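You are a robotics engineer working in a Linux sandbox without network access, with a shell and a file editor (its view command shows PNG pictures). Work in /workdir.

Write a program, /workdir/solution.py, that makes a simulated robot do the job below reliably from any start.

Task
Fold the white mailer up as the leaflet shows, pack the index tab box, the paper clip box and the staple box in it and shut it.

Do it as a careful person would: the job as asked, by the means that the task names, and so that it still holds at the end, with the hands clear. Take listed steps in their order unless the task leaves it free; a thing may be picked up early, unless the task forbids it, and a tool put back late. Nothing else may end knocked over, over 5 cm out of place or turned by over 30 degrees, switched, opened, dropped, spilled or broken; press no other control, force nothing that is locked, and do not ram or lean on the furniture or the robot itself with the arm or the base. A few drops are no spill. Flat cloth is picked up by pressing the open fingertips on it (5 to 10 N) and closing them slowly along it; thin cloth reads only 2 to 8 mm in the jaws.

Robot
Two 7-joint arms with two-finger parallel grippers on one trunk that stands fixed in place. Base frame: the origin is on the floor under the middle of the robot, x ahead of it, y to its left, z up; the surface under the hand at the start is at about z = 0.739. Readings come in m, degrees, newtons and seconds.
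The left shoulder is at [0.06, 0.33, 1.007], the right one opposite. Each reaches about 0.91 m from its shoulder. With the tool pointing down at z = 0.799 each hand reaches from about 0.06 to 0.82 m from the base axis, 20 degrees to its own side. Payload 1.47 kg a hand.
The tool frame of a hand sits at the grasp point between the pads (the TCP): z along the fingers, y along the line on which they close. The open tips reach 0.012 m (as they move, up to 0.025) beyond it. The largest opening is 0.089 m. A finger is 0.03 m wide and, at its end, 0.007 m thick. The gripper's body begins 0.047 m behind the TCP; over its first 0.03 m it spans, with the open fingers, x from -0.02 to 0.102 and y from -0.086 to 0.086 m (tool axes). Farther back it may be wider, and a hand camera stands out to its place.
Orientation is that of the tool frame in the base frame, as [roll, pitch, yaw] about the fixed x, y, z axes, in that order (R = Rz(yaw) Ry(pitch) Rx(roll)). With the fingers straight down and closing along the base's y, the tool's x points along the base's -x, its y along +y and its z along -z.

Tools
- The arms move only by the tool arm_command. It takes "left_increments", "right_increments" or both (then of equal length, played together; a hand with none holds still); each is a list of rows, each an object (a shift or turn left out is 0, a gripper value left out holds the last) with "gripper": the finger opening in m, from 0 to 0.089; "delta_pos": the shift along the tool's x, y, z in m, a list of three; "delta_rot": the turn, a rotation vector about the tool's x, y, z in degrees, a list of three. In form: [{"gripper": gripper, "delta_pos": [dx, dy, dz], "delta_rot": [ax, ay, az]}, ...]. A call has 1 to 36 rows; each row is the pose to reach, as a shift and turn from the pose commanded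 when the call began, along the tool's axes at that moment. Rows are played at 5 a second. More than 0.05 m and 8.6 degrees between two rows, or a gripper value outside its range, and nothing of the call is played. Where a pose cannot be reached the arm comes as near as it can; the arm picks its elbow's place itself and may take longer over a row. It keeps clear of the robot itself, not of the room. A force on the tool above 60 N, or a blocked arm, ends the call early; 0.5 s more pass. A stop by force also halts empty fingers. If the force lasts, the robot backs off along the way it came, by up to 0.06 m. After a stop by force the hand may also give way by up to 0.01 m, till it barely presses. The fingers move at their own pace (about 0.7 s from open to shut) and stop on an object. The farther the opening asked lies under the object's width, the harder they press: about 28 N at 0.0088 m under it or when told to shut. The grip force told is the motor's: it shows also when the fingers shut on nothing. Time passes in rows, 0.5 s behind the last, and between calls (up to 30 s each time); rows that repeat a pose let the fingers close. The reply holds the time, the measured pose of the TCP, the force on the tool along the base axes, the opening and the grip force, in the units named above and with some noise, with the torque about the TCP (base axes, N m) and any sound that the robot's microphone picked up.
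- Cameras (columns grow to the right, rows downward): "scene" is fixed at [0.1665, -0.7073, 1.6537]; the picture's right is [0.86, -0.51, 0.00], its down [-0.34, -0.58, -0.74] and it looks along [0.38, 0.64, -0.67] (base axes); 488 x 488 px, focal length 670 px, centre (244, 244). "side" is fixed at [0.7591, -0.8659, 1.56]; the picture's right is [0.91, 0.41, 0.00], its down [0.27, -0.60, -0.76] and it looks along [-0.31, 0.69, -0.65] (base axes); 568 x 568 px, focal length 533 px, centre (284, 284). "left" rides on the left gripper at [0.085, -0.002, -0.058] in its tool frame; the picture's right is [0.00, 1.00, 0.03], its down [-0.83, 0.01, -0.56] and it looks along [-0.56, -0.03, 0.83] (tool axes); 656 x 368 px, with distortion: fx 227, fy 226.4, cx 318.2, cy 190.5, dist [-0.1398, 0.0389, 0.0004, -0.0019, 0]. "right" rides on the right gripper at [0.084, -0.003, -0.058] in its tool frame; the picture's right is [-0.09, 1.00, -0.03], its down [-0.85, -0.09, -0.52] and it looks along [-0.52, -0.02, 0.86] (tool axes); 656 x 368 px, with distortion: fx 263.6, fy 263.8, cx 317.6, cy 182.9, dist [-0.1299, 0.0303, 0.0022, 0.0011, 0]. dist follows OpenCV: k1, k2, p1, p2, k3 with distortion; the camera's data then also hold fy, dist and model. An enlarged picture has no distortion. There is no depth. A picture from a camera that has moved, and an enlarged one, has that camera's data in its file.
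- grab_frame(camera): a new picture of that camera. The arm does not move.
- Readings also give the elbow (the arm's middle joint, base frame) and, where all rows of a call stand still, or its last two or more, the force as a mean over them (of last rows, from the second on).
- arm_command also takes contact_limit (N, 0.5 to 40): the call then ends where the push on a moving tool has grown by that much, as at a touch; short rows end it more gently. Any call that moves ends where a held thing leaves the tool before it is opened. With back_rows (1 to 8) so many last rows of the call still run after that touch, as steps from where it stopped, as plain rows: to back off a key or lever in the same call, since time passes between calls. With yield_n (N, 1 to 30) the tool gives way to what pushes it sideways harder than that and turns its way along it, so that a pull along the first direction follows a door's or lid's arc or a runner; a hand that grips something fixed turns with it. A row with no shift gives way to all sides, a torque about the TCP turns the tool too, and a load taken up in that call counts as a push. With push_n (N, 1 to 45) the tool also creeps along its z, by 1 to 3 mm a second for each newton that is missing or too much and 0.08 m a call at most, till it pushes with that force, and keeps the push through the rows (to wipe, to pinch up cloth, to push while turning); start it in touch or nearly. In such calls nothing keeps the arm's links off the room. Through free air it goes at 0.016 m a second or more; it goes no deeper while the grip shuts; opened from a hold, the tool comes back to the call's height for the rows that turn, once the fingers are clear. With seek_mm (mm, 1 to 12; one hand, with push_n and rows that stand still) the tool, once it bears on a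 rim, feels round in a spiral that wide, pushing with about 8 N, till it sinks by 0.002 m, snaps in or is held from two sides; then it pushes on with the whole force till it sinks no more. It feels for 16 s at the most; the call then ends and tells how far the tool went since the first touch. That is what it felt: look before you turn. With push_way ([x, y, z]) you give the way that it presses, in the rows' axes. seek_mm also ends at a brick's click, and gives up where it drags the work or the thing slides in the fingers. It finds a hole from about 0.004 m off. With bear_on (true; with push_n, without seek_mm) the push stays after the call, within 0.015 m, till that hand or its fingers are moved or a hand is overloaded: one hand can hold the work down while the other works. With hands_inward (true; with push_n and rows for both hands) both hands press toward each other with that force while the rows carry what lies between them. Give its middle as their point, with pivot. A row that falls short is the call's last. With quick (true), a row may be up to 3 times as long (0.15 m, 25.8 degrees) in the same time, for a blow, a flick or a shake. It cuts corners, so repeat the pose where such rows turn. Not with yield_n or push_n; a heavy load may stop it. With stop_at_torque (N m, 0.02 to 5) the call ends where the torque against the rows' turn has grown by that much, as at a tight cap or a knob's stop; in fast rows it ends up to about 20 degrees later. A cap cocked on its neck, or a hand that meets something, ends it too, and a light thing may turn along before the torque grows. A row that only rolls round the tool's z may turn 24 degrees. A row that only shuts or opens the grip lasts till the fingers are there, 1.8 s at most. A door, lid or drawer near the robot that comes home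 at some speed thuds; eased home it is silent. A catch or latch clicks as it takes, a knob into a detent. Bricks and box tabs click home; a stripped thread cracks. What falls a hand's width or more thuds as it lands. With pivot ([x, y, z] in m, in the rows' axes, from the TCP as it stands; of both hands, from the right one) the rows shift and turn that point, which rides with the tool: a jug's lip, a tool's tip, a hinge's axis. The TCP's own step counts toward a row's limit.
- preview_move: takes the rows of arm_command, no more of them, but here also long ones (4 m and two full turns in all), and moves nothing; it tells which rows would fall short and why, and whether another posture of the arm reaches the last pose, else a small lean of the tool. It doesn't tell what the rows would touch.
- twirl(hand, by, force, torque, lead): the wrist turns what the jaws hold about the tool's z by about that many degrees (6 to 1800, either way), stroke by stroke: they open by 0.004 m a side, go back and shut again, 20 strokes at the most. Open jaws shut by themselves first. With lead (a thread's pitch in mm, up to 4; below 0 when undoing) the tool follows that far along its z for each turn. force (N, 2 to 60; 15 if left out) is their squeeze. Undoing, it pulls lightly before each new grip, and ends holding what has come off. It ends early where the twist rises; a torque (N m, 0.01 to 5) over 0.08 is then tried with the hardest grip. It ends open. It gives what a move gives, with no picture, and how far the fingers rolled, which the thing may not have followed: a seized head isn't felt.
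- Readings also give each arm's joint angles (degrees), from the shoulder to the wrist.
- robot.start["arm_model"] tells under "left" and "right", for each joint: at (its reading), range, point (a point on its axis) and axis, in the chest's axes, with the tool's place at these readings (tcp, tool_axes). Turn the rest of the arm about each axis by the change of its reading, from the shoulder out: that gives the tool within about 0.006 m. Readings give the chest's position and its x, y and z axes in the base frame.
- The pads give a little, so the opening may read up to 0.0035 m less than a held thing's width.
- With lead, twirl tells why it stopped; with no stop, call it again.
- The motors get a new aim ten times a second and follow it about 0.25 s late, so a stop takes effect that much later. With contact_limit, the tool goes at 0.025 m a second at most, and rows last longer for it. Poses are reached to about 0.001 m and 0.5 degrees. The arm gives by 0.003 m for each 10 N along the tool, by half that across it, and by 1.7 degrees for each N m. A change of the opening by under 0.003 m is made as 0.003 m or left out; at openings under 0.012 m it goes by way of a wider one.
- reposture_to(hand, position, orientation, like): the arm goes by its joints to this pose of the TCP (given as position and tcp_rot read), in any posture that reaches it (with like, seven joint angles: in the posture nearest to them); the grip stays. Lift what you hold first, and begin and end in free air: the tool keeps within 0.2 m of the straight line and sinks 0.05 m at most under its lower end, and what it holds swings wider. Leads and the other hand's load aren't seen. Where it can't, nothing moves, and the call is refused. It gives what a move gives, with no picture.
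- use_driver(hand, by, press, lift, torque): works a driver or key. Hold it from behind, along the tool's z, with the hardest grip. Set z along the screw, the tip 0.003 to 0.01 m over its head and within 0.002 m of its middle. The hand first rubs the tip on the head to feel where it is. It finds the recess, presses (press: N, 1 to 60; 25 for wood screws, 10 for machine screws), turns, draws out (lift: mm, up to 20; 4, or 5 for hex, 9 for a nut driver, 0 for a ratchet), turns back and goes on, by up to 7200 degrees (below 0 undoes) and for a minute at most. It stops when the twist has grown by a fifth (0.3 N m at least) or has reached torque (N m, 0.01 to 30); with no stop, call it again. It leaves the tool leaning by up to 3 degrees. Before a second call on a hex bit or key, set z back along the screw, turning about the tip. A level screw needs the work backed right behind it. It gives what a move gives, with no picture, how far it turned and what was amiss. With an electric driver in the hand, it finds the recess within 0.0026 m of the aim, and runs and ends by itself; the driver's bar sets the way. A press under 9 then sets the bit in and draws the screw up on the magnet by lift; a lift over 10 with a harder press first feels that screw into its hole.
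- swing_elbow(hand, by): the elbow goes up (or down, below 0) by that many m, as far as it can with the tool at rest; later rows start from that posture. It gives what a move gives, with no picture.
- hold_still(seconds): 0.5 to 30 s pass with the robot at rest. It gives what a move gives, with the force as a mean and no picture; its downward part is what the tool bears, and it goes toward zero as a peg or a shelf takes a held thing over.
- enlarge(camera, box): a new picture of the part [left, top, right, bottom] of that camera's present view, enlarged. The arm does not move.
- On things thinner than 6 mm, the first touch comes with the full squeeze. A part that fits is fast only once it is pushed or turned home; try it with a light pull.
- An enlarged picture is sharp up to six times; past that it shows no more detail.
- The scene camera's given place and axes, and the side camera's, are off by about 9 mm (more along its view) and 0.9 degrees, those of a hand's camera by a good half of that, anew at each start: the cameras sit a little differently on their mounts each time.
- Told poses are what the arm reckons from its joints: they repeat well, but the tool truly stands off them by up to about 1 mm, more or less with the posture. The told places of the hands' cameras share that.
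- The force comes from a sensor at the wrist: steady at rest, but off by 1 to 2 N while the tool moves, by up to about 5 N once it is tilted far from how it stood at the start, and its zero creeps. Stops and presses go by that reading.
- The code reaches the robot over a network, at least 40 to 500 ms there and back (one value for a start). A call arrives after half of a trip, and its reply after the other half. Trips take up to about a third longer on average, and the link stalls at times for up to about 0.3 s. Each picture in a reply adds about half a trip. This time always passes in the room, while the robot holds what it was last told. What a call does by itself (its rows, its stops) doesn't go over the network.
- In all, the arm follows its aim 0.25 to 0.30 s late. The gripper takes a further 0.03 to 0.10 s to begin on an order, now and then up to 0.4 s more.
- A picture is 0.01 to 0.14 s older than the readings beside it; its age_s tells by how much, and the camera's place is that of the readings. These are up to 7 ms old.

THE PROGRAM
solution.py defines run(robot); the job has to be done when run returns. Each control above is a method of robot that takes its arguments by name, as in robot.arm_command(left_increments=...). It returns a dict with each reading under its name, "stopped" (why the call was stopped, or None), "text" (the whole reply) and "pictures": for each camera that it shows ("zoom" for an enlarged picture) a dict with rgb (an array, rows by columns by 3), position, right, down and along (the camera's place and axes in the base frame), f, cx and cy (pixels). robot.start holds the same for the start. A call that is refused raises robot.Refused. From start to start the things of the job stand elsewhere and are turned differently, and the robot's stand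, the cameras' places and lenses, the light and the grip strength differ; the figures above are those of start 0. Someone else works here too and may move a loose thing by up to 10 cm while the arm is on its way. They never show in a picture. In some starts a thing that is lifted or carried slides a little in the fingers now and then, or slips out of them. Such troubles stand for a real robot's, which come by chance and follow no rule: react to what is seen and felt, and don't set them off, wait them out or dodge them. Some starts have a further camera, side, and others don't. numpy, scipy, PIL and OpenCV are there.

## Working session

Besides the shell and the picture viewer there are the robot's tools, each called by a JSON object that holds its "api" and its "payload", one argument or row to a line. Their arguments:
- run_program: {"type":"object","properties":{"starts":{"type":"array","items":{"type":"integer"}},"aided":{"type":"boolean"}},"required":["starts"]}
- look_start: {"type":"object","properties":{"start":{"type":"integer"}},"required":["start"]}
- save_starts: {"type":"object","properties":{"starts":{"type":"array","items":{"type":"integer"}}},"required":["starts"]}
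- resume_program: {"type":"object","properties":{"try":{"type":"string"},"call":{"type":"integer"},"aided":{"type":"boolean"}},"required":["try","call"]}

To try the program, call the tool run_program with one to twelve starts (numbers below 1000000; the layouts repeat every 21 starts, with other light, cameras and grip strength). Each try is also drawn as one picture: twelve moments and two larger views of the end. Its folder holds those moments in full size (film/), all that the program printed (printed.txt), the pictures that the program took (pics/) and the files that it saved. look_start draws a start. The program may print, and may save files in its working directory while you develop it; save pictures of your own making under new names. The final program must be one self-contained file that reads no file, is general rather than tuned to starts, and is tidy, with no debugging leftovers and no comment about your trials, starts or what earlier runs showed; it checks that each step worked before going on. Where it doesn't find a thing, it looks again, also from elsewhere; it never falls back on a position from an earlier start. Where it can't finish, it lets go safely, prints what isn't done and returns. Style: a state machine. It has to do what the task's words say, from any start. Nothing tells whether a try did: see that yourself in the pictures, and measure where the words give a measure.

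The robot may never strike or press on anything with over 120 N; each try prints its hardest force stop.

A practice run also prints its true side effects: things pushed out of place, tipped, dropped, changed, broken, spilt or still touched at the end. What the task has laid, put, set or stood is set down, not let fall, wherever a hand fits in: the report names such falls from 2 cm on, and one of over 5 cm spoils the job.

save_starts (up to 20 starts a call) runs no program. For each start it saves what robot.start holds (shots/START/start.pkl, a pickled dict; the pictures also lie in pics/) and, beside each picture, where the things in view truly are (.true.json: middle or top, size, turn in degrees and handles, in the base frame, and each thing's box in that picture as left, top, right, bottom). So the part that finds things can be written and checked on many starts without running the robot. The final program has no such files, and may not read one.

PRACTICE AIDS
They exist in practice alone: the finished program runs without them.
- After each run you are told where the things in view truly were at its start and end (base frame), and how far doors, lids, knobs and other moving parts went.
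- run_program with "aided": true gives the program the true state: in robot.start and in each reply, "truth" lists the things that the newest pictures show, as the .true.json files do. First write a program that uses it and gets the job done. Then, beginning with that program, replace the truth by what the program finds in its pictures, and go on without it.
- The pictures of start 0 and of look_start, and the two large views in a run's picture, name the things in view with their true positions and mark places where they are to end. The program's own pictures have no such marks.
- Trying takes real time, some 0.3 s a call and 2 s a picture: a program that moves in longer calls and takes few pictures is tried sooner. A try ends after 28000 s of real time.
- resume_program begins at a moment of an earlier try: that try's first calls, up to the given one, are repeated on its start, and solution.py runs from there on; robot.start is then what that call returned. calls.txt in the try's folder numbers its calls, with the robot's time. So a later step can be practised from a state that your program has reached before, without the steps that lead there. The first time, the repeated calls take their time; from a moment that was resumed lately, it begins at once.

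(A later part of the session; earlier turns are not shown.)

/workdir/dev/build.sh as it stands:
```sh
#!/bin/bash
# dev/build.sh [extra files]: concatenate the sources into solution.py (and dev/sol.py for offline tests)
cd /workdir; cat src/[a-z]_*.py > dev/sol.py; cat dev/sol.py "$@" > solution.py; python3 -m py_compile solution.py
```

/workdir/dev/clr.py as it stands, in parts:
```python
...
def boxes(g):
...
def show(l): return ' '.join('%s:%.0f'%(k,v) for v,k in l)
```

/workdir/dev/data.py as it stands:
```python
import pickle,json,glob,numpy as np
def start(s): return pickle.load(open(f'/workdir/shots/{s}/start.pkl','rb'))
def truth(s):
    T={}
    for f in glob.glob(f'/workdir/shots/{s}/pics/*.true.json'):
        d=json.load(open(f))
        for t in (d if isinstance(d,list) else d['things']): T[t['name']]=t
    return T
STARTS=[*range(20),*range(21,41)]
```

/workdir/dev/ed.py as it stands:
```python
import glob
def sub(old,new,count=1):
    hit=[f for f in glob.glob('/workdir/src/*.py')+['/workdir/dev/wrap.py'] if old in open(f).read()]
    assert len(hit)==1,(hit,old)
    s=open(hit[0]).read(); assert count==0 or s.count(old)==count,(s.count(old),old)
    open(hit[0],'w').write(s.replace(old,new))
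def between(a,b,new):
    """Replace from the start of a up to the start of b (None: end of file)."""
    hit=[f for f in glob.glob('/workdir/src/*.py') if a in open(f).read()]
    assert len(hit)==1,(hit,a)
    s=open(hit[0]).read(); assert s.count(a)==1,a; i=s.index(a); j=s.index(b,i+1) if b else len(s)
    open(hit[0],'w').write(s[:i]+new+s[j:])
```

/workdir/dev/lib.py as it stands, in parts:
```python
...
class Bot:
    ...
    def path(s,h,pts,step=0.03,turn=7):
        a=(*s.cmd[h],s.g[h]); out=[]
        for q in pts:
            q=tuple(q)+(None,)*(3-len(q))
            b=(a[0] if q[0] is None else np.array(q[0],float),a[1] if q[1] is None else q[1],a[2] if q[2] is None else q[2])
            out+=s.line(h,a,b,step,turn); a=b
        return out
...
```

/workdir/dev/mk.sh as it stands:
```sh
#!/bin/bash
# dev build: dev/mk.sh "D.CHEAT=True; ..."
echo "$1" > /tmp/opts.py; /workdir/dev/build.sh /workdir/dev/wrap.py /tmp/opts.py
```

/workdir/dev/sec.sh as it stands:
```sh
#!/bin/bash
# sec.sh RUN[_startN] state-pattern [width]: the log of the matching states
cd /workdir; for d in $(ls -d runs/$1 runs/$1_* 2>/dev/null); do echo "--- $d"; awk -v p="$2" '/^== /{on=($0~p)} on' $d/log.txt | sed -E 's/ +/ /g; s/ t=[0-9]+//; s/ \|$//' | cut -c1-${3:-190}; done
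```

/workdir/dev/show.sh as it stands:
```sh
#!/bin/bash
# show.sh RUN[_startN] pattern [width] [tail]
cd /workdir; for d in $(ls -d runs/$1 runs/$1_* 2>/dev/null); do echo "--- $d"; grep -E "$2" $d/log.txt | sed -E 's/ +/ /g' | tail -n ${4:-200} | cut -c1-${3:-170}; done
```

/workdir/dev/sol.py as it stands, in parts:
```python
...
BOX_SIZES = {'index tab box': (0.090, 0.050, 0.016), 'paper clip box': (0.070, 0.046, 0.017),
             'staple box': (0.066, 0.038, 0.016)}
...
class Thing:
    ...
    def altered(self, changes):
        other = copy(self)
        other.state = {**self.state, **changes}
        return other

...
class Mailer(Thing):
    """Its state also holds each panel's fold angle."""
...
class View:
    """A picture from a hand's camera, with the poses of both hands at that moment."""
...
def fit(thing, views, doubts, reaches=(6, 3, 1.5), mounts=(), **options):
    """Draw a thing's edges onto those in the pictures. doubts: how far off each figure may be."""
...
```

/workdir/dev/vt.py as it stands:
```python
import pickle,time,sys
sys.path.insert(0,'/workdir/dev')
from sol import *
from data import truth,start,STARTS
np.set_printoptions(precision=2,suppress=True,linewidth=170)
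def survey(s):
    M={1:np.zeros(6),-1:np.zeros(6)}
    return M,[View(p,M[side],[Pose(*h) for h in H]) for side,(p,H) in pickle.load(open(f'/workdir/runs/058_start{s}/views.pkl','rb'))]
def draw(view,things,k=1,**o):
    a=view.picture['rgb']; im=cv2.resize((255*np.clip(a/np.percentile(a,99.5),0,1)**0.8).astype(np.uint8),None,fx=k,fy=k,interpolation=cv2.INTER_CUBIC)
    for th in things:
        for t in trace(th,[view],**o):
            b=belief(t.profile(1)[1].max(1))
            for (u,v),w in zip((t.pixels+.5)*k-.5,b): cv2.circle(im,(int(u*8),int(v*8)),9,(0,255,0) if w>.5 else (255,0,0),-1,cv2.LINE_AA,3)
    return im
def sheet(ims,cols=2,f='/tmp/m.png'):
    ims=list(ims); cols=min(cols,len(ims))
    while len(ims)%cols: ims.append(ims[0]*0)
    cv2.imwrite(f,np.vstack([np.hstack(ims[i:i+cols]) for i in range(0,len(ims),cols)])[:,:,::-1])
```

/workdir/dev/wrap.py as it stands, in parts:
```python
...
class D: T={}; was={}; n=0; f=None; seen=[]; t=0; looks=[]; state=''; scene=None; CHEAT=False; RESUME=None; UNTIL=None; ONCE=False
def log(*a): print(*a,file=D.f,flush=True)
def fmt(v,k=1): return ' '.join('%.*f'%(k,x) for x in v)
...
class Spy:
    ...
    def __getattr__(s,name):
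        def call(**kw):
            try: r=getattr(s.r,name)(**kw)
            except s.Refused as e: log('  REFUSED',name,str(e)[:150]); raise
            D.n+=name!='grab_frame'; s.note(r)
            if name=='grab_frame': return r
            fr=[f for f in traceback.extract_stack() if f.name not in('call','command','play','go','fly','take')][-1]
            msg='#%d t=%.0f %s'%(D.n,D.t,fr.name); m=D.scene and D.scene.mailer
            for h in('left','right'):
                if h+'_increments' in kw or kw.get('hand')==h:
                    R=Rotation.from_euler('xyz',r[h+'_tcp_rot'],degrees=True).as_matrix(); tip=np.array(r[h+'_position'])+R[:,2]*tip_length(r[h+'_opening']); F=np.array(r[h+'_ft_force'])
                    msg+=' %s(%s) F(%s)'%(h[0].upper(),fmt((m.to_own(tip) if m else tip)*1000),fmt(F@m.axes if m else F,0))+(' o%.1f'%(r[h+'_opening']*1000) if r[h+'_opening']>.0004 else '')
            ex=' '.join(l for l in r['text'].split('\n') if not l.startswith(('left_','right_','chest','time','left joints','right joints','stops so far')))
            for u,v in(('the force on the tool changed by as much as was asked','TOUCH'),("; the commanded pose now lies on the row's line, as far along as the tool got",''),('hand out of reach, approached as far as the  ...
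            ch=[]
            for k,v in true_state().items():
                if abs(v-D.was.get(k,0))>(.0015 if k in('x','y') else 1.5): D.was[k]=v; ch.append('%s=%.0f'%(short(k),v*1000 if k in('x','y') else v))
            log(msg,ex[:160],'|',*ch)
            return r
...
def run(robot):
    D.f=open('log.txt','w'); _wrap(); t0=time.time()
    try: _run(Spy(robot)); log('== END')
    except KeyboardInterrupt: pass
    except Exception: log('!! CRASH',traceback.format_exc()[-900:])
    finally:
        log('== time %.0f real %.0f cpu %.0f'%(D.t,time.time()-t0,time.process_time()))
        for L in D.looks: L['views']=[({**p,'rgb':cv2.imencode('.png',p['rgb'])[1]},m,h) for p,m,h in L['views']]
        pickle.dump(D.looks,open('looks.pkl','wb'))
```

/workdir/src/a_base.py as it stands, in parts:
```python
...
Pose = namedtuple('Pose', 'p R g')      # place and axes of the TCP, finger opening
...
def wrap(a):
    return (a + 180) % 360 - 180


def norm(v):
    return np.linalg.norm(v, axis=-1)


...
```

{"api": "run_program", "payload": {
  "starts": [16,12,3,9],
  "aided": true
}}

```text
start 16: the program ran to its end; ended at 479 s after 294 calls; force stops 0; side effects: the hand isn't clear of kit staples; picture: runs/059_start16/film.png
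truly, at the start (base frame, m): white mailer middle [0.547, 0.064, 0.747], turned 75.0 degrees; index tab box middle [0.861, -0.062, 0.754], turned -39.0 degrees; white mailer inside top [0.543, 0.065, 0.749], turned 75.0 degrees; paper clip box middle [0.587, 0.354, 0.754], turned 56.0 degrees; staple box middle [0.793, -0.363, 0.754], turned -168.0 degrees; white mailer right outer wall middle [0.58, 0.185, 0.747], turned to -0.0 degrees (shut 90.0, open 0.0); white mailer right wall top middle [0.59, 0.22, 0.747], turned to 0.0 degrees (shut 90.0, open 0.0); white mailer right back ear middle [0.495, 0.196, 0.747], turned to 0.0 degrees (shut 90.0, open 0.0); white mailer right inner wall middle [0.599, 0.254, 0.747], turned to 0.0 degrees (shut 90.0, open 0.0); white mailer right front ear middle [0.659, 0.151, 0.747], turned to -0.0 degrees (shut 90.0, open 0.0); white mailer right lid wing middle [0.409, 0.211, 0.747], turned to 0.0 degrees (shut 90.0, open 0.0); white mailer back wall middle [0.463, 0.087, 0.747], turned to -0.0 degrees (shut 90.0, open 0.0); white mailer front wall middle [0.63, 0.041, 0.747], turned to 0.0 degrees (shut 90.0, open 0.0); white mailer left inner wall middle [0.495, -0.126, 0.747], turned to 0.0 degrees (shut 90.0, open 0.0); white mailer lid middle [0.381, 0.109, 0.747], turned to -0.0 degrees (shut 90.0, open 0.0); white mailer left wall top middle [0.504, -0.092, 0.747], turned to 0.0 degrees (shut 90.0, open 0.0)
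truly, at the end (base frame, m): white mailer middle [0.45, 0.001, 0.747], turned 89.0 degrees; index tab box middle [0.446, 0.001, 0.757], turned -1.0 degrees; white mailer inside top [0.446, 0.001, 0.749], turned 89.0 degrees; paper clip box middle [0.444, 0.002, 0.774], turned -1.0 degrees; staple box middle [0.682, -0.323, 0.754], turned -164.0 degrees; white mailer right lid wing middle [0.4, 0.108, 0.865], turned to 1.4 degrees (shut 90.0, open 0.0); white mailer left front ear middle [0.479, -0.09, 0.779], turned to 89.5 degrees (shut 90.0, open 0.0); peg board middle [0.573, -0.73, 0.768], turned -120.0 degrees; white mailer right wall top middle [0.452, 0.091, 0.812], turned to 92.8 degrees (shut 90.0, open 0.0); white mailer left outer wall middle [0.449, -0.093, 0.78], turned to 89.6 degrees (shut 90.0, open 0.0); white mailer left wall top middle [0.449, -0.089, 0.812], turned to 93.4 degrees (shut 90.0, open 0.0); white mailer left inner wall middle [0.449, -0.086, 0.78], turned to 86.0 degrees (shut 90.0, open 0.0); white mailer right back ear middle [0.421, 0.091, 0.779], turned to 89.5 degrees (shut 90.0, open 0.0); white mailer right outer wall middle [0.452, 0.094, 0.78], turned to 89.6 degrees (shut 90.0, open 0.0); white mailer right inner wall middle [0.452, 0.087, 0.78], turned to 86.6 degrees (shut 90.0, open 0.0); white mailer left back ear middle [0.418, -0.089, 0.779], turned to 89.5 degrees (shut 90.0, open 0.0)
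truly, parts that move: white mailer right outer wall turns from 90 (shut) to 0 (open) degrees: -0 at the start, -0 to 97.2 on the way, 89.6 at the end; white mailer right wall top turns from 90 (shut) to 0 (open) degrees: 0 at the start, 0 to 94.1 on the way, 92.8 at the end; white mailer right back ear turns from 90 (shut) to 0 (open) degrees: 0 at the start, -24.8 to 172 on the way, 89.5 at the end; white mailer right inner wall turns from 90 (shut) to 0 (open) degrees: 0 at the start, 0 to 109.6 on the way, 86.6 at the end; white mailer right front ear turns from 90 (shut) to 0 (open) degrees: -0 at the start, -25.2 to 172 on the way, 89.5 at the end; white mailer right lid wing turns from 90 (shut) to 0 (open) degrees: 0 at the start, 0 to 4.2 on the way, 1.4 at the end; white mailer back wall turns from 90 (shut) to 0 (open) degrees: -0 at the start, -0 to 147.5 on the way, 89.2 at the end; white mailer front wall turns from 90 (shut) to 0 (open) degrees: 0 at the start, 0 to 148.2 on the way, 89.2 at the end

start 12: the program ran to its end; ended at 142 s after 84 calls; force stops 1, the hardest at 78 N; side effects: none; picture: runs/059_start12/film.png
truly, at the start (base frame, m): white mailer middle [0.513, 0.039, 0.737], turned -90.0 degrees; index tab box middle [0.878, -0.277, 0.743], turned -166.0 degrees; white mailer inside top [0.517, 0.039, 0.739], turned -90.0 degrees; paper clip box middle [0.651, -0.209, 0.744], turned 108.0 degrees; staple box middle [0.388, 0.296, 0.744], turned -135.0 degrees; white mailer left front ear middle [0.428, 0.153, 0.737], turned to -0.0 degrees (shut 90.0, open 0.0); white mailer left outer wall middle [0.513, 0.165, 0.737], turned to -0.0 degrees (shut 90.0, open 0.0); white mailer left wall top middle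 [0.513, 0.201, 0.737], turned to 0.0 degrees (shut 90.0, open 0.0); white mailer front wall middle [0.427, 0.039, 0.737], turned to 0.0 degrees (shut 90.0, open 0.0); white mailer left inner wall middle [0.513, 0.236, 0.737], turned to 0.0 degrees (shut 90.0, open 0.0); white mailer right inner wall middle [0.513, -0.158, 0.737], turned to 0.0 degrees (shut 90.0, open 0.0); white mailer left back ear middle [0.598, 0.152, 0.737], turned to 0.0 degrees (shut 90.0, open 0.0); white mailer right wall top middle [0.513, -0.123, 0.737], turned to 0.0 degrees (shut 90.0, open 0.0); white mailer back wall middle [0.599, 0.039, 0.737], turned to -0.0 degrees (shut 90.0, open 0.0); white mailer right front ear middle [0.428, -0.075, 0.737], turned to -0.0 degrees (shut 90.0, open 0.0); white mailer right outer wall middle [0.513, -0.087, 0.737], turned to -0.0 degrees (shut 90.0, open 0.0)
truly, at the end (base frame, m): white mailer middle [0.487, -0.035, 0.737], turned -2.0 degrees; index tab box middle [0.701, -0.359, 0.743], turned -172.0 degrees; white mailer inside top [0.487, -0.031, 0.739], turned -2.0 degrees; paper clip box middle [0.56, -0.429, 0.744], turned 84.0 degrees; staple box middle [0.388, 0.296, 0.744], turned -135.0 degrees; white mailer front wall middle [0.485, -0.121, 0.737], turned to 0.0 degrees (shut 90.0, open 0.0); white mailer back wall middle [0.49, 0.051, 0.737], turned to 0.0 degrees (shut 90.0, open 0.0); white mailer right front ear middle [0.599, -0.123, 0.737], turned to 0.1 degrees (shut 90.0, open 0.0); white mailer left front ear middle [0.371, -0.117, 0.737], turned to 0.0 degrees (shut 90.0, open 0.0); white mailer right back ear middle [0.603, 0.047, 0.737], turned to 0.0 degrees (shut 90.0, open 0.0); white mailer left back ear middle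 [0.376, 0.053, 0.737], turned to 0.0 degrees (shut 90.0, open 0.0); white mailer right outer wall middle [0.613, -0.039, 0.737], turned to 0.0 degrees (shut 90.0, open 0.0); white mailer left outer wall middle [0.361, -0.032, 0.737], turned to 0.0 degrees (shut 90.0, open 0.0); white mailer lid middle [0.492, 0.136, 0.737], turned to 0.0 degrees (shut 90.0, open 0.0); white mailer right wall top middle [0.649, -0.04, 0.737], turned to -0.0 degrees (shut 90.0, open 0.0); white mailer left wall top middle [0.325, -0.031, 0.737], turned to -0.1 degrees (shut 90.0, open 0.0)
truly, parts that move: white mailer left front ear turns from 90 (shut) to 0 (open) degrees: -0 at the start, -0 to 0.1 on the way, 0 at the end; white mailer left outer wall turns from 90 (shut) to 0 (open) degrees: -0 at the start, -0 to -0 on the way, 0 at the end; white mailer left wall top turns from 90 (shut) to 0 (open) degrees: 0 at the start, -0.1 to 0.3 on the way, -0.1 at the end; white mailer front wall turns from 90 (shut) to 0 (open) degrees: 0 at the start, 0 to 0.1 on the way, 0 at the end; white mailer left inner wall turns from 90 (shut) to 0 (open) degrees: 0 at the start, 0 to 0.2 on the way, 0.2 at the end; white mailer right inner wall turns from 90 (shut) to 0 (open) degrees: 0 at the start, 0 to 0 on the way, 0 at the end; white mailer left back ear turns from 90 (shut) to 0 (open) degrees: 0 at the start, 0 to 0 on the way, 0 at the end; white mailer right wall top turns from 90 (shut) to 0 (open) degrees: 0 at the start, 0 to 0 on the way, -0 at the end

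start 3: the program ran to its end; ended at 276 s after 170 calls; force stops 0; side effects: starter box left front ear is still touched; picture: runs/059_start3/film.png
truly, at the start (base frame, m): white mailer middle [0.615, -0.018, 0.738], turned 111.0 degrees; index tab box middle [0.648, -0.339, 0.745], turned -50.0 degrees; white mailer inside top [0.611, -0.019, 0.74], turned 111.0 degrees; paper clip box middle [0.497, 0.319, 0.745], turned -104.0 degrees; staple box middle [0.574, -0.254, 0.744], turned 93.0 degrees; white mailer left lid wing middle [0.493, -0.178, 0.738], turned to 0.0 degrees (shut 90.0, open 0.0); white mailer left back ear middle [0.576, -0.154, 0.738], turned to 0.0 degrees (shut 90.0, open 0.0); white mailer left inner wall middle [0.685, -0.202, 0.738], turned to 0.0 degrees (shut 90.0, open 0.0); white mailer left wall top middle [0.673, -0.169, 0.738], turned to 0.0 degrees (shut 90.0, open 0.0); white mailer left outer wall middle [0.66, -0.135, 0.738], turned to -0.0 degrees (shut 90.0, open 0.0); white mailer lid middle [0.455, -0.079, 0.738], turned to -0.0 degrees (shut 90.0, open 0.0); white mailer tuck flap middle [0.379, -0.108, 0.738], turned to -0.0 degrees (shut 90.0, open 0.0); white mailer back wall middle [0.534, -0.049, 0.738], turned to -0.0 degrees (shut 90.0, open 0.0); white mailer right lid wing middle [0.417, 0.02, 0.738], turned to 0.0 degrees (shut 90.0, open 0.0); white mailer right back ear middle [0.495, 0.058, 0.738], turned to 0.0 degrees (shut 90.0, open 0.0); white mailer left front ear middle [0.735, -0.094, 0.738], turned to -0.0 degrees (shut 90.0, open 0.0)
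truly, at the end (base frame, m): white mailer middle [0.541, -0.059, 0.738], turned 92.0 degrees; index tab box middle [0.681, -0.351, 0.745], turned -51.0 degrees; white mailer inside top [0.537, -0.059, 0.74], turned 92.0 degrees; paper clip box middle [0.497, 0.319, 0.745], turned -104.0 degrees; staple box middle [0.572, -0.42, 0.744], turned 74.0 degrees; white mailer right inner wall middle [0.535, 0.073, 0.82], turned to 18.7 degrees (shut 90.0, open 0.0); white mailer right wall top middle [0.535, 0.082, 0.786], turned to 46.3 degrees (shut 90.0, open 0.0); white mailer left front ear middle [0.582, -0.138, 0.773], turned to 113.0 degrees (shut 90.0, open 0.0); white mailer front wall middle [0.6, -0.056, 0.77], turned to 79.8 degrees (shut 90.0, open 0.0); white mailer right outer wall middle [0.536, 0.059, 0.76], turned to 42.7 degrees (shut 90.0, open 0.0); white mailer right front ear middle [0.573, 0.033, 0.773], turned to 89.1 degrees (shut 90.0, open 0.0); white mailer back wall middle [0.454, -0.062, 0.739], turned to 1.5 degrees (shut 90.0, open 0.0); white mailer left outer wall middle [0.546, -0.185, 0.738], turned to 0.0 degrees (shut 90.0, open 0.0); white mailer left back ear middle [0.46, -0.176, 0.74], turned to 1.2 degrees (shut 90.0, open 0.0); white mailer left wall top middle [0.547, -0.22, 0.738], turned to -0.0 degrees (shut 90.0, open 0.0); white mailer right back ear middle [0.451, 0.051, 0.739], turned to 0.0 degrees (shut 90.0, open 0.0)
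truly, parts that move: white mailer left lid wing turns from 90 (shut) to 0 (open) degrees: 0 at the start, -0.1 to 0 on the way, -0.1 at the end; white mailer left back ear turns from 90 (shut) to 0 (open) degrees: 0 at the start, 0 to 3 on the way, 1.2 at the end; white mailer left inner wall turns from 90 (shut) to 0 (open) degrees: 0 at the start, 0 to 0.2 on the way, 0.2 at the end; white mailer left wall top turns from 90 (shut) to 0 (open) degrees: 0 at the start, -0.1 to 0.1 on the way, -0 at the end; white mailer left outer wall turns from 90 (shut) to 0 (open) degrees: -0 at the start, -0 to 3.5 on the way, 0 at the end; white mailer lid turns from 90 (shut) to 0 (open) degrees: -0 at the start, -0 to 0.2 on the way, 0.2 at the end; white mailer tuck flap turns from 90 (shut) to 0 (open) degrees: -0 at the start, -0.2 to -0 on the way, -0.2 at the end; white mailer back wall turns from 90 (shut) to 0 (open) degrees: -0 at the start, -0 to 2.2 on the way, 1.5 at the end

start 9: the program ran to its end; ended at 285 s after 163 calls; force stops 0; side effects: starter box right side is still touched; starter box right roll is still touched; starter box right inner is still touched; starter box left front ear is still touched; picture: runs/059_start9/film.png
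truly, at the start (base frame, m): white mailer middle [0.578, -0.143, 0.743], turned 47.0 degrees; index tab box middle [0.784, -0.352, 0.749], turned -36.0 degrees; white mailer inside top [0.575, -0.141, 0.744], turned 47.0 degrees; paper clip box middle [0.814, -0.194, 0.75], turned 1.0 degrees; staple box middle [0.688, 0.257, 0.749], turned 69.0 degrees; white mailer right lid wing middle [0.525, 0.051, 0.743], turned to 0.0 degrees (shut 90.0, open 0.0); white mailer tuck flap middle [0.394, 0.03, 0.743], turned to -0.0 degrees (shut 90.0, open 0.0); white mailer lid middle [0.453, -0.026, 0.743], turned to -0.0 degrees (shut 90.0, open 0.0); white mailer left wall top middle [0.467, -0.261, 0.743], turned to 0.0 degrees (shut 90.0, open 0.0); white mailer left outer wall middle [0.492, -0.235, 0.743], turned to -0.0 degrees (shut 90.0, open 0.0); white mailer right back ear middle [0.594, -0.002, 0.743], turned to 0.0 degrees (shut 90.0, open 0.0); white mailer left inner wall middle [0.443, -0.287, 0.743], turned to 0.0 degrees (shut 90.0, open 0.0); white mailer left back ear middle [0.438, -0.168, 0.743], turned to 0.0 degrees (shut 90.0, open 0.0); white mailer back wall middle [0.515, -0.084, 0.743], turned to -0.0 degrees (shut 90.0, open 0.0); white mailer left front ear middle [0.562, -0.285, 0.743], turned to -0.0 degrees (shut 90.0, open 0.0); white mailer left lid wing middle [0.38, -0.103, 0.743], turned to 0.0 degrees (shut 90.0, open 0.0)
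truly, at the end (base frame, m): white mailer middle [0.544, 0.012, 0.774], turned 89.0 degrees; index tab box middle [0.784, -0.352, 0.749], turned -36.0 degrees; white mailer inside top [0.54, 0.012, 0.776], turned 89.0 degrees; paper clip box middle [0.652, -0.401, 0.75], turned -16.0 degrees; staple box middle [0.688, 0.257, 0.749], turned 69.0 degrees; white mailer right wall top middle [0.547, 0.084, 0.862], turned to 44.7 degrees (shut 90.0, open 0.0); white mailer right inner wall middle [0.546, 0.083, 0.832], turned to 124.1 degrees (shut 90.0, open 0.0); white mailer right outer wall middle [0.546, 0.095, 0.829], turned to 90.2 degrees (shut 90.0, open 0.0); white mailer right front ear middle [0.576, 0.092, 0.826], turned to 89.7 degrees (shut 90.0, open 0.0); white mailer left front ear middle [0.573, -0.088, 0.78], turned to 77.4 degrees (shut 90.0, open 0.0); white mailer left outer wall middle [0.541, -0.111, 0.748], turned to 7.7 degrees (shut 90.0, open 0.0); white mailer left wall top middle [0.54, -0.146, 0.744], turned to 3.5 degrees (shut 90.0, open 0.0); white mailer left back ear middle [0.456, -0.097, 0.749], turned to 1.6 degrees (shut 90.0, open 0.0); white mailer left inner wall middle [0.54, -0.181, 0.744], turned to 3.0 degrees (shut 90.0, open 0.0); white mailer front wall middle [0.598, 0.003, 0.804], turned to 90.7 degrees (shut 90.0, open 0.0); white mailer right back ear middle [0.461, 0.124, 0.804], turned to 0.3 degrees (shut 90.0, open 0.0)
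truly, parts that move: white mailer right lid wing turns from 90 (shut) to 0 (open) degrees: 0 at the start, 0 to 0.2 on the way, 0.2 at the end; white mailer tuck flap turns from 90 (shut) to 0 (open) degrees: -0 at the start, -0 to -0 on the way, 0 at the end; white mailer lid turns from 90 (shut) to 0 (open) degrees: -0 at the start, -0 to -0 on the way, 0 at the end; white mailer left wall top turns from 90 (shut) to 0 (open) degrees: 0 at the start, 0 to 3.5 on the way, 3.5 at the end; white mailer left outer wall turns from 90 (shut) to 0 (open) degrees: -0 at the start, -0 to 7.7 on the way, 7.7 at the end; white mailer right back ear turns from 90 (shut) to 0 (open) degrees: 0 at the start, 0 to 0.3 on the way, 0.3 at the end; white mailer left inner wall turns from 90 (shut) to 0 (open) degrees: 0 at the start, 0 to 3 on the way, 3 at the end; white mailer left back ear turns from 90 (shut) to 0 (open) degrees: 0 at the start, 0 to 2.2 on the way, 1.6 at the end
```

```bash
cd /workdir
dev/show.sh 059_start16 '^(==|!!|  [a-zA-Z])' 120; dev/sec.sh 059_start12 'place the' 150 | tail -22; dev/sec.sh 059 'lift the back' 120
```

```text
--- runs/059_start16
== find the things call 0 t=0
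== make room call 7 t=23
 box4 index True 0.95 860 -60 746 err(-0.8 1.9) -0.1 size 0.2 -0.2 -1.0
 box5 index True 0.96 701 -231 746 err(-0.0 1.9) 0.0 size 0.5 -0.1 -1.0
 box6 paper True 0.96 586 354 746 err(-1.1 0.3) -0.2 size -0.6 -0.7 0.0
 box7 paper True 0.96 590 391 746 err(-1.4 -0.2) -0.2 size -0.3 -0.5 0.0
 box8 stapl True 0.98 794 -364 746 err(0.6 -0.5) 0.4 size -1.7 -0.7 0.0
 box9 stapl True 0.98 700 -381 746 err(-0.2 -0.7) -0.1 size -1.3 -0.5 0.0
== place the blank call 49 t=103
 look10 0.92 err(-0.4 0.3 -0.1) 
 look11 0.94 err(-0.2 -0.0 0.0) 
== lift the front wall call 57 t=116
 look12 0.92 err(-0.4 0.4 -0.1) 
 look13 0.90 err(-0.6 0.5 -0.1) 
 check front=20 err(-0.6 0.5 -0.1) 
== lift the back wall call 74 t=145
 look14 0.90 err(-0.7 0.4 -0.1) 
 look15 0.90 err(-0.6 0.0 -0.2) 
 look16 0.91 err(-0.6 0.1 -0.3) 
 check back=8 err(-0.6 0.1 -0.3) 
== fold the back wall call 86 t=171
 look17 0.84 err(-0.6 0.5 -0.1) be-=-10/-25
 check back=76 lid=6 err(-0.6 0.5 -0.1) 
== fold the front wall call 92 t=189
 look18 0.83 err(-0.1 0.2 0.6) be-=-27/-9
 check front=80 err(-0.1 0.2 0.6) 
== fold the first ears call 98 t=205
 LOOK19 FAILED
 look19 0.58 err(-0.1 0.2 -0.4) front=80/68 back=76/67 fe-=87/77
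 check fe-=78 be-=87 err(-0.1 0.2 -0.4) 
== fold the other ears call 105 t=223
 look20 0.80 err(0.3 0.7 -0.4) 
 look21 0.75 err(0.8 0.4 0.5) 
 check fe+=90 be+=90 err(0.8 0.4 0.5) 
== lock the first side call 117 t=253
 look22 0.85 err(0.0 0.3 0.7) 
 look23 0.74 err(0.0 0.3 0.3) o+=45/36 i+=0/18
 check o+=34 err(0.0 0.3 0.3) 
 look24 0.79 err(0.1 -0.5 0.3) 
 look25 0.70 err(0.3 0.5 0.3) back=88/73
== lock the other side call 152 t=317
 look26 0.70 err(0.1 0.3 0.4) back=75/87 fe-=73/92
 LOOK27 FAILED
 look27 0.59 err(-0.9 0.3 0.4) o-=42/23 i-=0/18
 check o-=34 err(-0.9 0.3 0.4) o-=34/23
== place the tray call 186 t=384
 look28 0.76 err(0.3 -0.1 0.2) 
== pack the index tab box call 189 t=389
 box29 index True 0.96 700 -234 746 err(-0.7 -0.5) 0.3 size -0.7 -0.7 -1.0
 look30 0.73 err(0.8 0.5 0.2) 
 look31 0.79 err(1.0 -0.0 0.3) 
 box31 index True 0.95 446 1 749 err(0.3 -0.2) 0.2 size -0.4 -0.5 -1.0
== pack the paper clip box call 206 t=426
 box32 paper True 0.96 590 391 746 err(-1.3 -0.2) -0.2 size -0.9 -0.9 0.0
 look33 0.80 err(0.3 1.7 0.2) 
 look34 0.78 err(0.2 1.9 0.3) 
 box34 paper True 0.97 443 4 765 err(-0.9 1.7) 0.4 size -0.8 -0.9 0.0
== pack the staple box call 223 t=461
 box35 stapl True 0.98 700 -381 746 err(-0.3 -0.7) -0.2 size -1.6 -0.6 0.0
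!! FAILURE pack the staple box : the fingers missed the staple box
!! CRASH Traceback (most recent call last):
 File "solution.py", line 1653, in run
 File "solution.py", line 1560, in run
 File "solution.py", line 1643, in act
 File "solution.py", line 1400, in pack
 File "solution.py", line 1346, in pick_up
== time 478 real 558 cpu 29
#57 feel_desk R(139.3 -53.8 3.4) F(-1 -0 2) o60.5
#58 place_blank L(-122.3 -92.4 5.8) F(-1 4 7) o60.8 R(155.0 -67.8 3.1) F(-0 -1 2) o60.5 | x=487 y=-35 yaw=-2
#59 place_blank L(-140.6 53.8 122.4) F(-0 -0 0) o60.0 R(140.0 -54.3 122.2) F(-0 -0 0) o60.5
 look13 0.97 err(0.4 -0.5 0.2) 
#60 approach L(2.7 29.9 120.3) F(-3 -3 1) o60.0 R(0.5 -74.9 122.1) F(1 -2 0) o60.5 stopped in row 9 (left hand): the force on the tool passed its limi
!! FAILURE place the blank : an arm was stopped: stopped in row 9 (left hand): the force on the tool passed its limit at 78 N (the readings are from a
!! CRASH ct
 try: return action(scene,hands)
 ~~~~~~^^^^^^^^^^^^^
 File "solution.py", line 911, in place_blank
 scene.approach(lambda: {side: [cage(mailer, side, *grip, 0.008, z) for z in (0.12, 0.04)] for side in SIDES})
 ~~~~~~~~~~~~~~^^^^^^^^^^^^^^^^^^^^^^^^^^^^^^^^^^^^^^^^^^^^^^^^^^^^^^^^^^^^^^^^^^^^^^^^^^^^^^^^^^^^^^^^^^^^^^^
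 File "solution.py", line 841, in approach
 self.hands.fly(ways())
 ~~~~~~~~~~~~~~^^^^^^^^
 File "solution.py", line 268, in fly
 self.play(ways, step=0.045, **options)
 ~~~~~~~~~^^^^^^^^^^^^^^^^^^^^^^^^^^^^^
 File "solution.py", line 245, in play
 raise Failure('an arm was stopped: %s' % reply['stopped'])
<run_path>.Failure: an arm was stopped: stopped in row 9 (left hand): the force on the tool passed its limit at 78 N (the readings are from after the 

--- runs/059_start12
--- runs/059_start16
== lift the back wall call 74
#75 approach L(147.3 -1.4 26.8) F(1 -0 -0)
 look14 0.90 err(-0.7 0.4 -0.1) 
#76 hold_down L(145.9 -0.3 6.5) F(0 -1 2)
#77 bear_down L(146.0 -0.1 6.3) F(-1 1 34)
#78 hold_side_panel R(-209.5 -69.6 119.8) F(1 1 -0)
#79 approach R(91.3 177.9 31.4) F(-0 -0 0) o80.1
 look15 0.90 err(-0.6 0.0 -0.2) 
#80 feel_desk R(91.0 178.0 4.9) F(0 -0 0) o80.1
#81 feel_desk R(90.5 178.3 2.7) F(-0 -0 0) o80.1
#82 feel_desk R(90.8 177.9 2.2) F(-0 -0 1) o80.1
#83 feel_desk R(91.0 178.5 2.1) F(0 -0 2) o80.4
#84 pry R(90.5 170.6 2.0) F(-1 6 2) o81.3
#85 pry R(90.5 126.7 110.0) F(-1 5 2) o81.3 | w+=4 back=34 lid=14
#86 pry R(90.6 178.0 84.1) F(-0 -0 0) o80.1 | w+=1 back=9 lid=-0
 look16 0.91 err(-0.6 0.1 -0.3) 
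 check back=8 err(-0.6 0.1 -0.3) 
--- runs/059_start3
== lift the back wall call 56
#57 approach L(146.4 0.2 27.1) F(-0 -0 0)
 look12 0.82 err(-1.2 0.9 0.1) 
#58 hold_down L(146.7 -0.3 6.8) F(1 1 4)
#59 bear_down L(146.7 -0.3 6.7) F(0 3 36)
#60 hold_side_panel R(-210.8 -69.7 119.3) F(-0 -0 -0)
#61 approach R(90.3 178.0 32.0) F(0 0 -0) o79.6
 look13 0.80 err(-0.8 0.6 0.1) 
#62 feel_desk R(90.4 178.2 5.1) F(-0 -0 0) o79.6
#63 feel_desk R(90.2 178.6 2.8) F(-0 -0 0) o79.6
#64 feel_desk R(90.2 178.4 2.4) F(-0 -0 0) o79.6
#65 feel_desk R(90.5 178.7 2.5) F(1 -0 1) o80.0
#66 pry R(90.4 170.1 2.3) F(-0 4 1) o80.4
#67 pry R(90.4 169.9 2.2) F(-0 5 2) o80.8
#68 pry R(89.5 122.4 109.4) F(-0 0 0) o79.6 | back=2
#69 pry R(90.3 177.1 85.1) F(0 0 -0) o79.6
 LOOK14 FAILED
 look14 0.62 err(-1.8 0.6 0.1) back=13/2
 CHECK FAILED the panel back stands at 1 degrees
 check back=2 err(-1.8 0.6 0.1) 
--- runs/059_start9
== lift the back wall call 46
#47 approach L(146.2 -0.8 27.1) F(-0 -0 0)
 look10 0.87 err(0.4 1.3 0.1) 
#48 hold_down L(146.3 -0.6 6.1) F(0 0 2)
#49 bear_down L(146.4 -0.5 6.0) F(-0 2 33)
#50 hold_side_panel R(-210.5 -69.8 120.0) F(-1 -1 -1)
#51 approach R(90.8 178.8 32.6) F(0 0 0) o80.5
 look11 0.80 err(0.7 1.2 0.1) 
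#52 feel_desk R(90.3 179.0 4.4) F(-0 -0 -0) o80.0
#53 feel_desk R(90.4 178.5 3.2) F(0 -0 0) o80.0
#54 feel_desk R(90.7 178.0 2.3) F(-0 -0 -0) o80.0
#55 feel_desk R(90.4 178.7 1.4) F(-0 -0 0) o80.0
#56 feel_desk R(90.5 178.0 0.8) F(0 -0 0) o80.0
#57 feel_desk R(90.6 178.7 0.5) F(0 -0 0) o80.5
#58 feel_desk R(91.0 179.0 0.2) F(1 0 1) o80.0
#59 pry R(90.6 175.0 -0.2) F(-1 11 2) o83.3
#60 pry R(90.7 175.3 -0.3) F(-1 8 2) o82.3
#61 pry R(90.5 175.6 -0.4) F(-0 6 1) o81.7
#62 pry R(89.4 126.9 110.8) F(0 -0 -0) o80.0
#63 pry R(90.9 183.2 85.0) F(-0 -0 0) o80.5
 look12 0.65 err(0.7 1.3 -0.0) back=12/-0
 CHECK FAILED the panel back stands at 0 degrees
 check back=0 err(0.7 1.3 -0.0) 
```

```bash
cd /workdir && dev/sec.sh 059_start16 'pack the staple' 150 | head -14; tail -3 runs/059_start16/calls.txt | cut -c1-200; cat >> dev/vt.py <<'E'
_L={}
def looks(run):
    if run not in _L: _L[run]=pickle.load(open(f'/workdir/runs/{run}/looks.pkl','rb'))
    return _L[run]
def get(run,i):
    L=looks(run)[i]; V=[View({**p,'rgb':cv2.imdecode(p['rgb'],1)},m,[Pose(*h) for h in H]) for p,m,H in L['views']]
    m=Mailer(0,0,0,0).altered(L['prior'] or {})
    return V,m,m.altered(L['true']),L
E
cat > /tmp/t.py <<'E'
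import sys; sys.path.insert(0,'/workdir/dev')
from vt import *
print({s:truth(s)['white mailer']['size'] for s in STARTS if truth(s)['white mailer']['size']!=[.186,.108,.003]})
ims=[]
for run in('059_start9','059_start3'):
    i=[k for k,L in enumerate(looks(run)) if L['state']=='place the blank'][-1]
    V,m,t,L=get(run,i); fit(m,V,dict(x=.005,y=.005,yaw=2)); print(m.origin,L['T']['white mailer'],[v.mount*[1e3,1e3,1e3,1,1,1] for v in V])
    ims+=[draw(v,[m]) for v in V]+[draw(v,[m]) for v in get(run,i+4)[0]]
sheet(ims)
E
python3 /tmp/t.py
```

```text
--- runs/059_start16
== pack the staple box call 223
#224 rise L(5.0 -102.7 258.5) F(0 0 -0) o55.9 R(-422.7 65.8 256.1) F(-0 0 0)
#225 hover_over L(415.1 77.8 230.1) F(0 -0 -0)
#226 unwind R(-372.6 -186.8 286.3) F(-0 0 0)
#227 unwind R(-373.8 -186.4 288.7) F(-0 0 0) o57.6
#228 hover_over R(-377.6 -267.8 60.7) F(-0 0 0) o57.6
 box35 stapl True 0.98 700 -381 746 err(-0.3 -0.7) -0.2 size -1.6 -0.6 0.0
#229 pick_up R(-378.3 -267.0 34.0) F(-0 0 -0) o57.6
#230 pick_up R(-377.8 -267.6 9.3) F(-0 0 0) o57.6
#231 pick_up R(-377.9 -267.3 6.0) F(-0 0 0) o31.6
!! FAILURE pack the staple box : the fingers missed the staple box
!! CRASH Traceback (most recent call last):
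 File "solution.py", line 1653, in run
292 474.5 s arm_command
293 477.2 s arm_command
294 478.5 s arm_command
{}
[0.54 0.   0.74] {'name': 'white mailer', 'centre': [0.543, 0.0, 0.743], 'size': [0.186, 0.108, 0.003], 'yaw': 88.0, 'tilt': 0, 'foot_top_z': [0.741, 0.744]} [array([-0.4 ,  6.89,  3.83, -0.23,  0.11,  0.52]), array([-1.19,  0.78,  1.26,  0.35, -0.38,  0.07])]
[0.54 0.   0.74] {'name': 'white mailer', 'centre': [0.537, 0.0, 0.738], 'size': [0.186, 0.108, 0.003], 'yaw': 93.0, 'tilt': 0, 'foot_top_z': [0.737, 0.74]} [array([-4.56, -0.55, -6.83,  0.77, -0.55, -0.24]), array([ 5.82,  0.63,  8.47,  0.05, -0.11,  0.36])]
```

View /tmp/m.png

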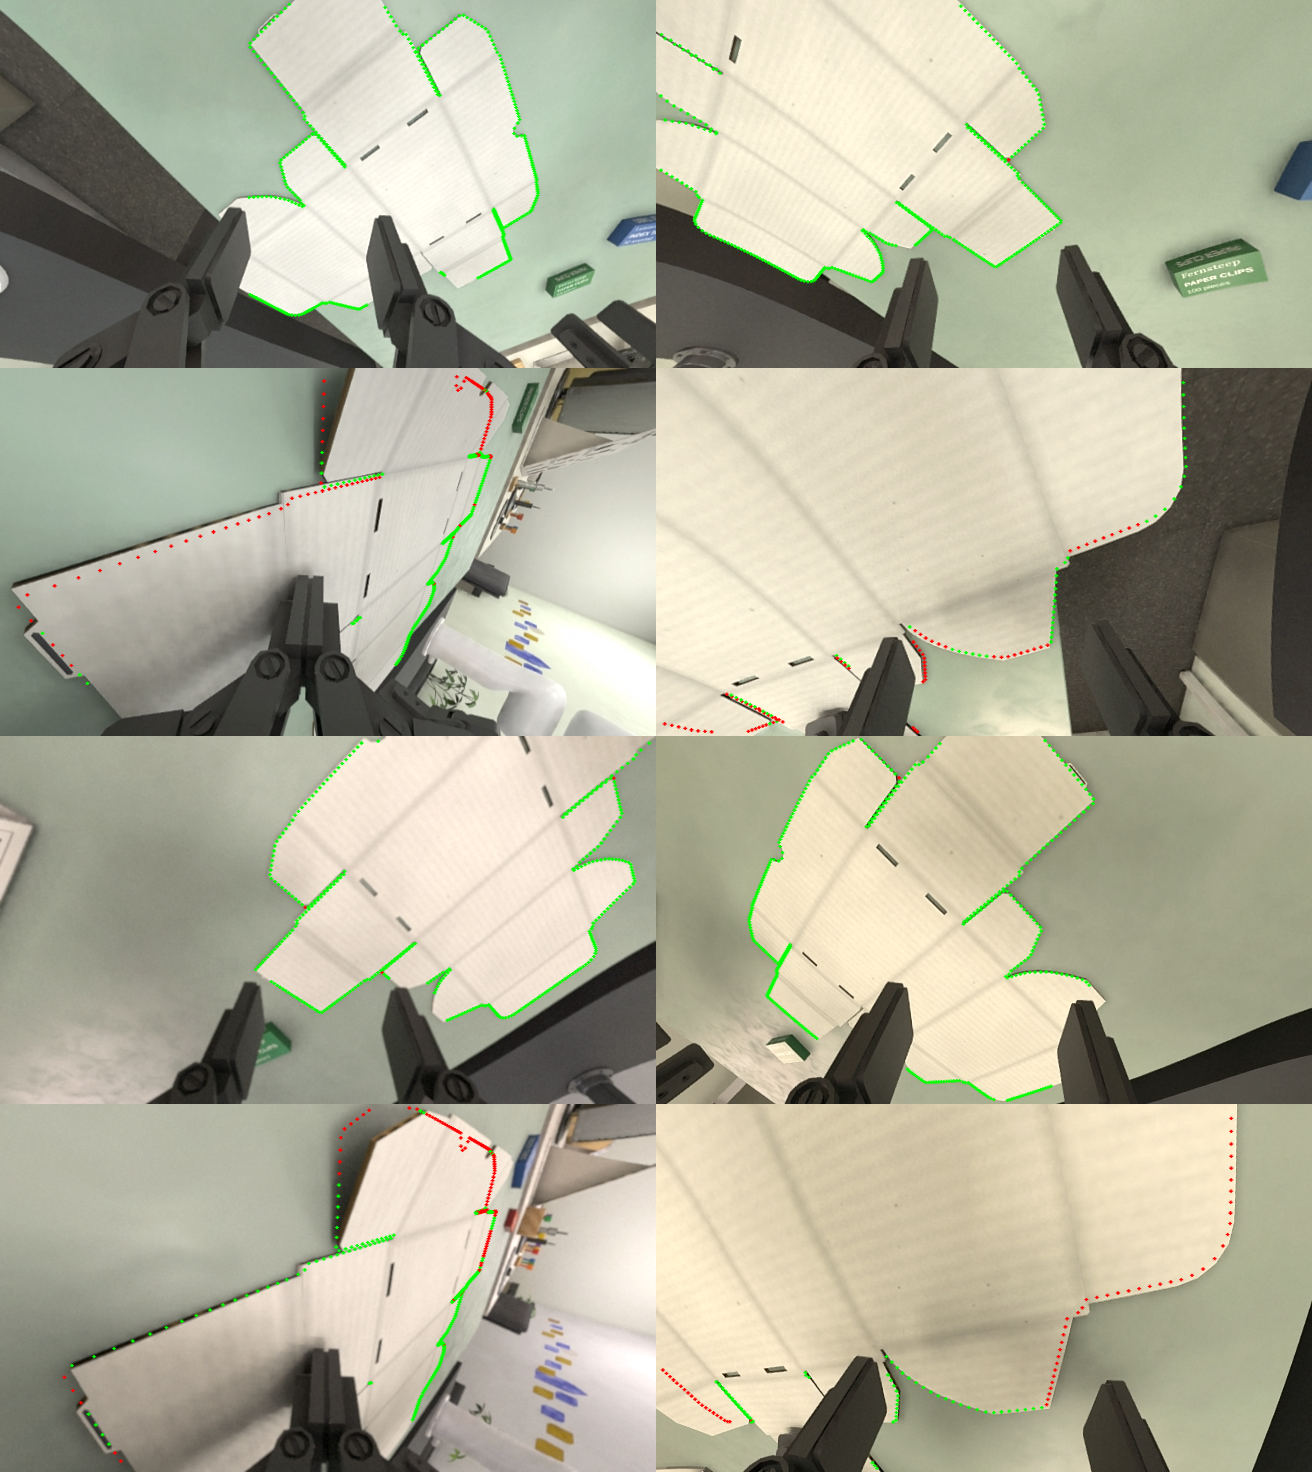

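```bash
cd /workdir && PYTHONPATH=dev python3 - <<'E'
from ed import *
sub("D.n+=name!='grab_frame'","D.n+=1")
sub("""            log(msg,ex[:160],'|',*ch)""","""            for k in BOX_SIZES:
                if k in D.T and norm(np.subtract(D.T[k]['centre'],D.was.get(k,0)))>.0015: D.was[k]=D.T[k]['centre']; ch.append('%s(%s y%d t%d)'%(k[:3],fmt(np.array(D.was[k])*1000,0),D.T[k]['yaw'],D.T[k]['tilt']))
            log(msg,ex[:160],'|',*ch)""")
sub("except Exception: log('!! CRASH'","except Failure: pass\n    except Exception: log('!! CRASH'")
E
cat > /tmp/t.py <<'E'
import sys; sys.path.insert(0,'/workdir/dev')
from vt import *
ims=[]
for i in (30,34,35):
    V,m,t,L=get('059_start16',i); ims+=[draw(v,[t]) for v in V]
print(L['T']['staple box'])
sheet(ims)
E
python3 /tmp/t.py; grep -v grab runs/059_start3/calls.txt | sed -n '1,2p;56,62p'; ls runs/059_start16/film
```

```text
{'name': 'staple box', 'centre': [0.7, -0.38, 0.754], 'size': [0.063, 0.036, 0.016], 'yaw': -169.0, 'tilt': 0, 'foot_top_z': [0.746, 0.762]}
1 3.9 s reposture_to
2 5.3 s arm_command
74 112.7 s arm_command
77 115.1 s arm_command
80 117.0 s arm_command
81 118.9 s arm_command
82 122.3 s arm_command
83 126.4 s arm_command
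86 127.9 s arm_command
00_0s.png
01_34s.png
02_55s.png
03_79s.png
04_103s.png
05_127s.png
06_161s.png
07_205s.png
08_258s.png
09_321s.png
10_401s.png
11_479s.png
```

View /tmp/m.png

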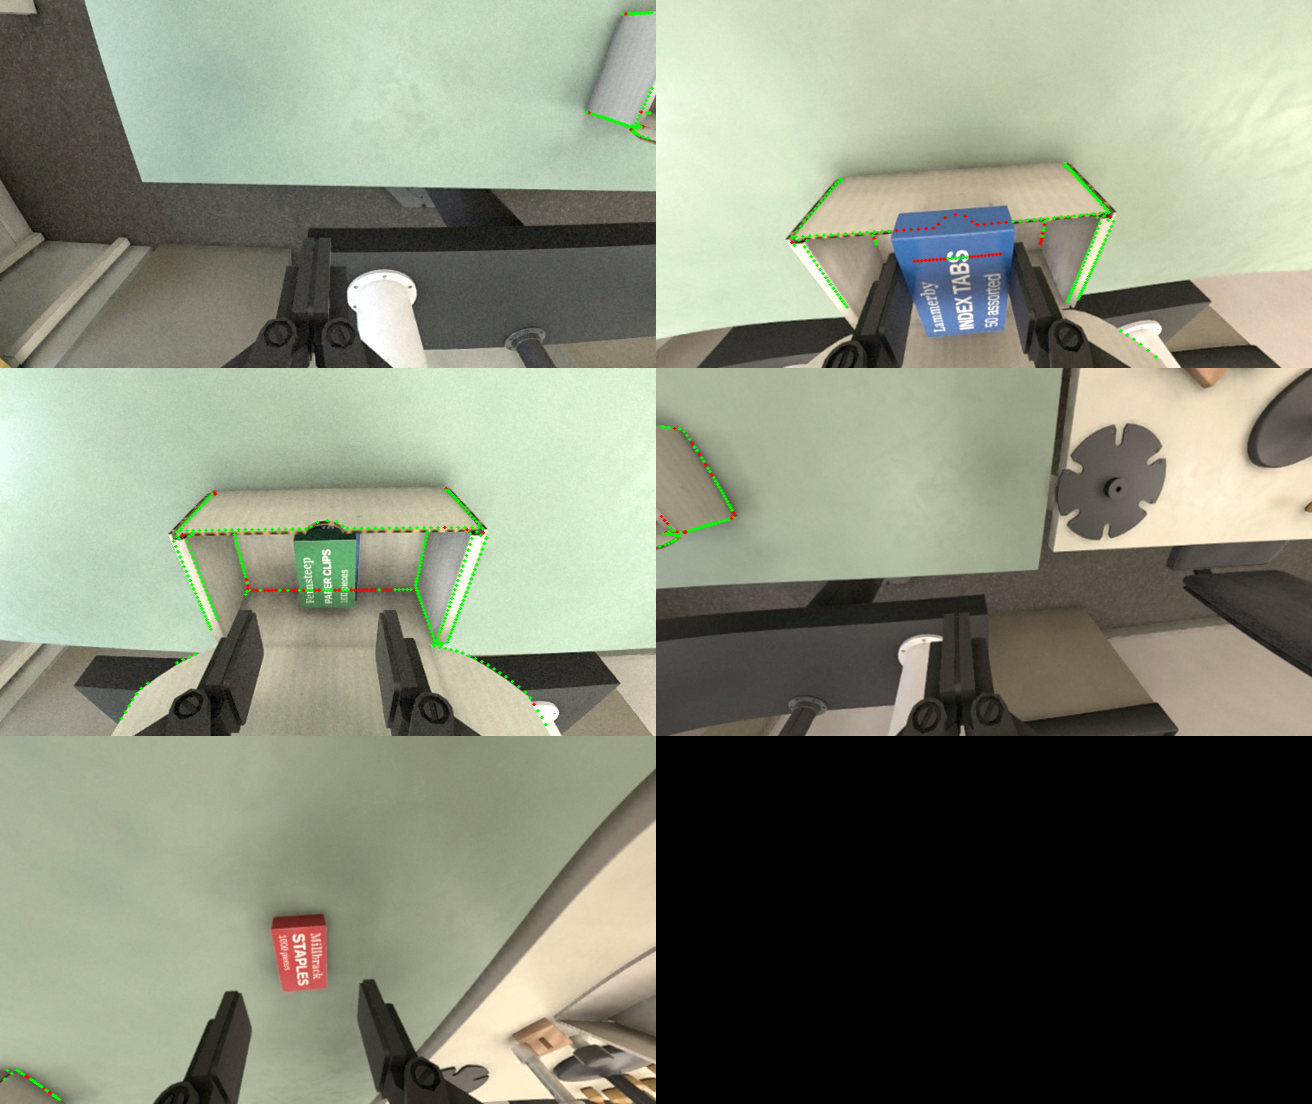

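```bash
cd /workdir && dev/mk.sh "
D.RESUME=('059_start3','lift the back wall'); D.UNTIL='fold the back wall'
def exp(scene,hands):
    hold_side_panel(scene,hands,1); m=scene.mailer; arm=hands[-1]
    for N,skew,deep,fine in((5,0,0.0002,True),(5,20,0.0002,False),(8,20,0.0002,False),(5,20,0.001,False)):
        log('   variant',N,skew,deep)
        e=FreeEdge(m,(0.104,0.054),Y,0.155,160,0.08,3)
        hands.fly({-1:[e.hover(0.04),e.hover(0.02)]})
        e.hinge[2]-=feel_desk(hands,{-1:e.hover(0)})[-1]+deep
        def pr(a,f):
            radial=Y*cos(a)+UP*sin(a)+X*np.tan(np.radians(skew)); lift=(UP*cos(a)-Y*sin(a))*min(.2,a*.017)/e.length; r=e.length-0.00017*f
            p=e.pad(r*cos(a),r*sin(a)); return p._replace(p=p.p+arm.give(m.axes@(lift-radial*f)))
        hands.go(-1,pr(0,0),pr(0,N/2),pr(0,N))
        if fine:
            for a in(.5,1,2,3,5,8): hands.go(-1,pr(a,N)); log('     ',fmt(arm.force@m.axes),true_state().get('back'))
        else: hands.go(-1,pr(2.25,N),pr(5.4,N),pr(10,N)); log('     ',fmt(arm.force@m.axes),true_state().get('back'))
        hands.go(-1,pr(4,N/2),pr(2,0),e.hover(0.01))
STATES['lift the back wall']=State(exp,'fold the back wall')
"; cat runs/059_start3/printed.txt | head; python3 -c "
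import pickle; S=pickle.load(open('/workdir/shots/3/start.pkl','rb')); print(S['text'][-300:])"
```

```text
ght_wrist_torque: [0.0, 0.0, 0.0]
right_opening: 0.0888
right_grasp_force: 0.2
right_joint angles: [104.5, -35.2, -79.5, 112.5, -35.5, 77.6, -144.0]
right_elbow: [0.1501, -0.4731, 1.2519]
chest position: [-0.0002, 0.0001, 1.0071]
chest axes: [[1.0, -0.0002, 0.0], [0.0002, 1.0, 0.0], [0.0, 0.0, 1.0]]
```

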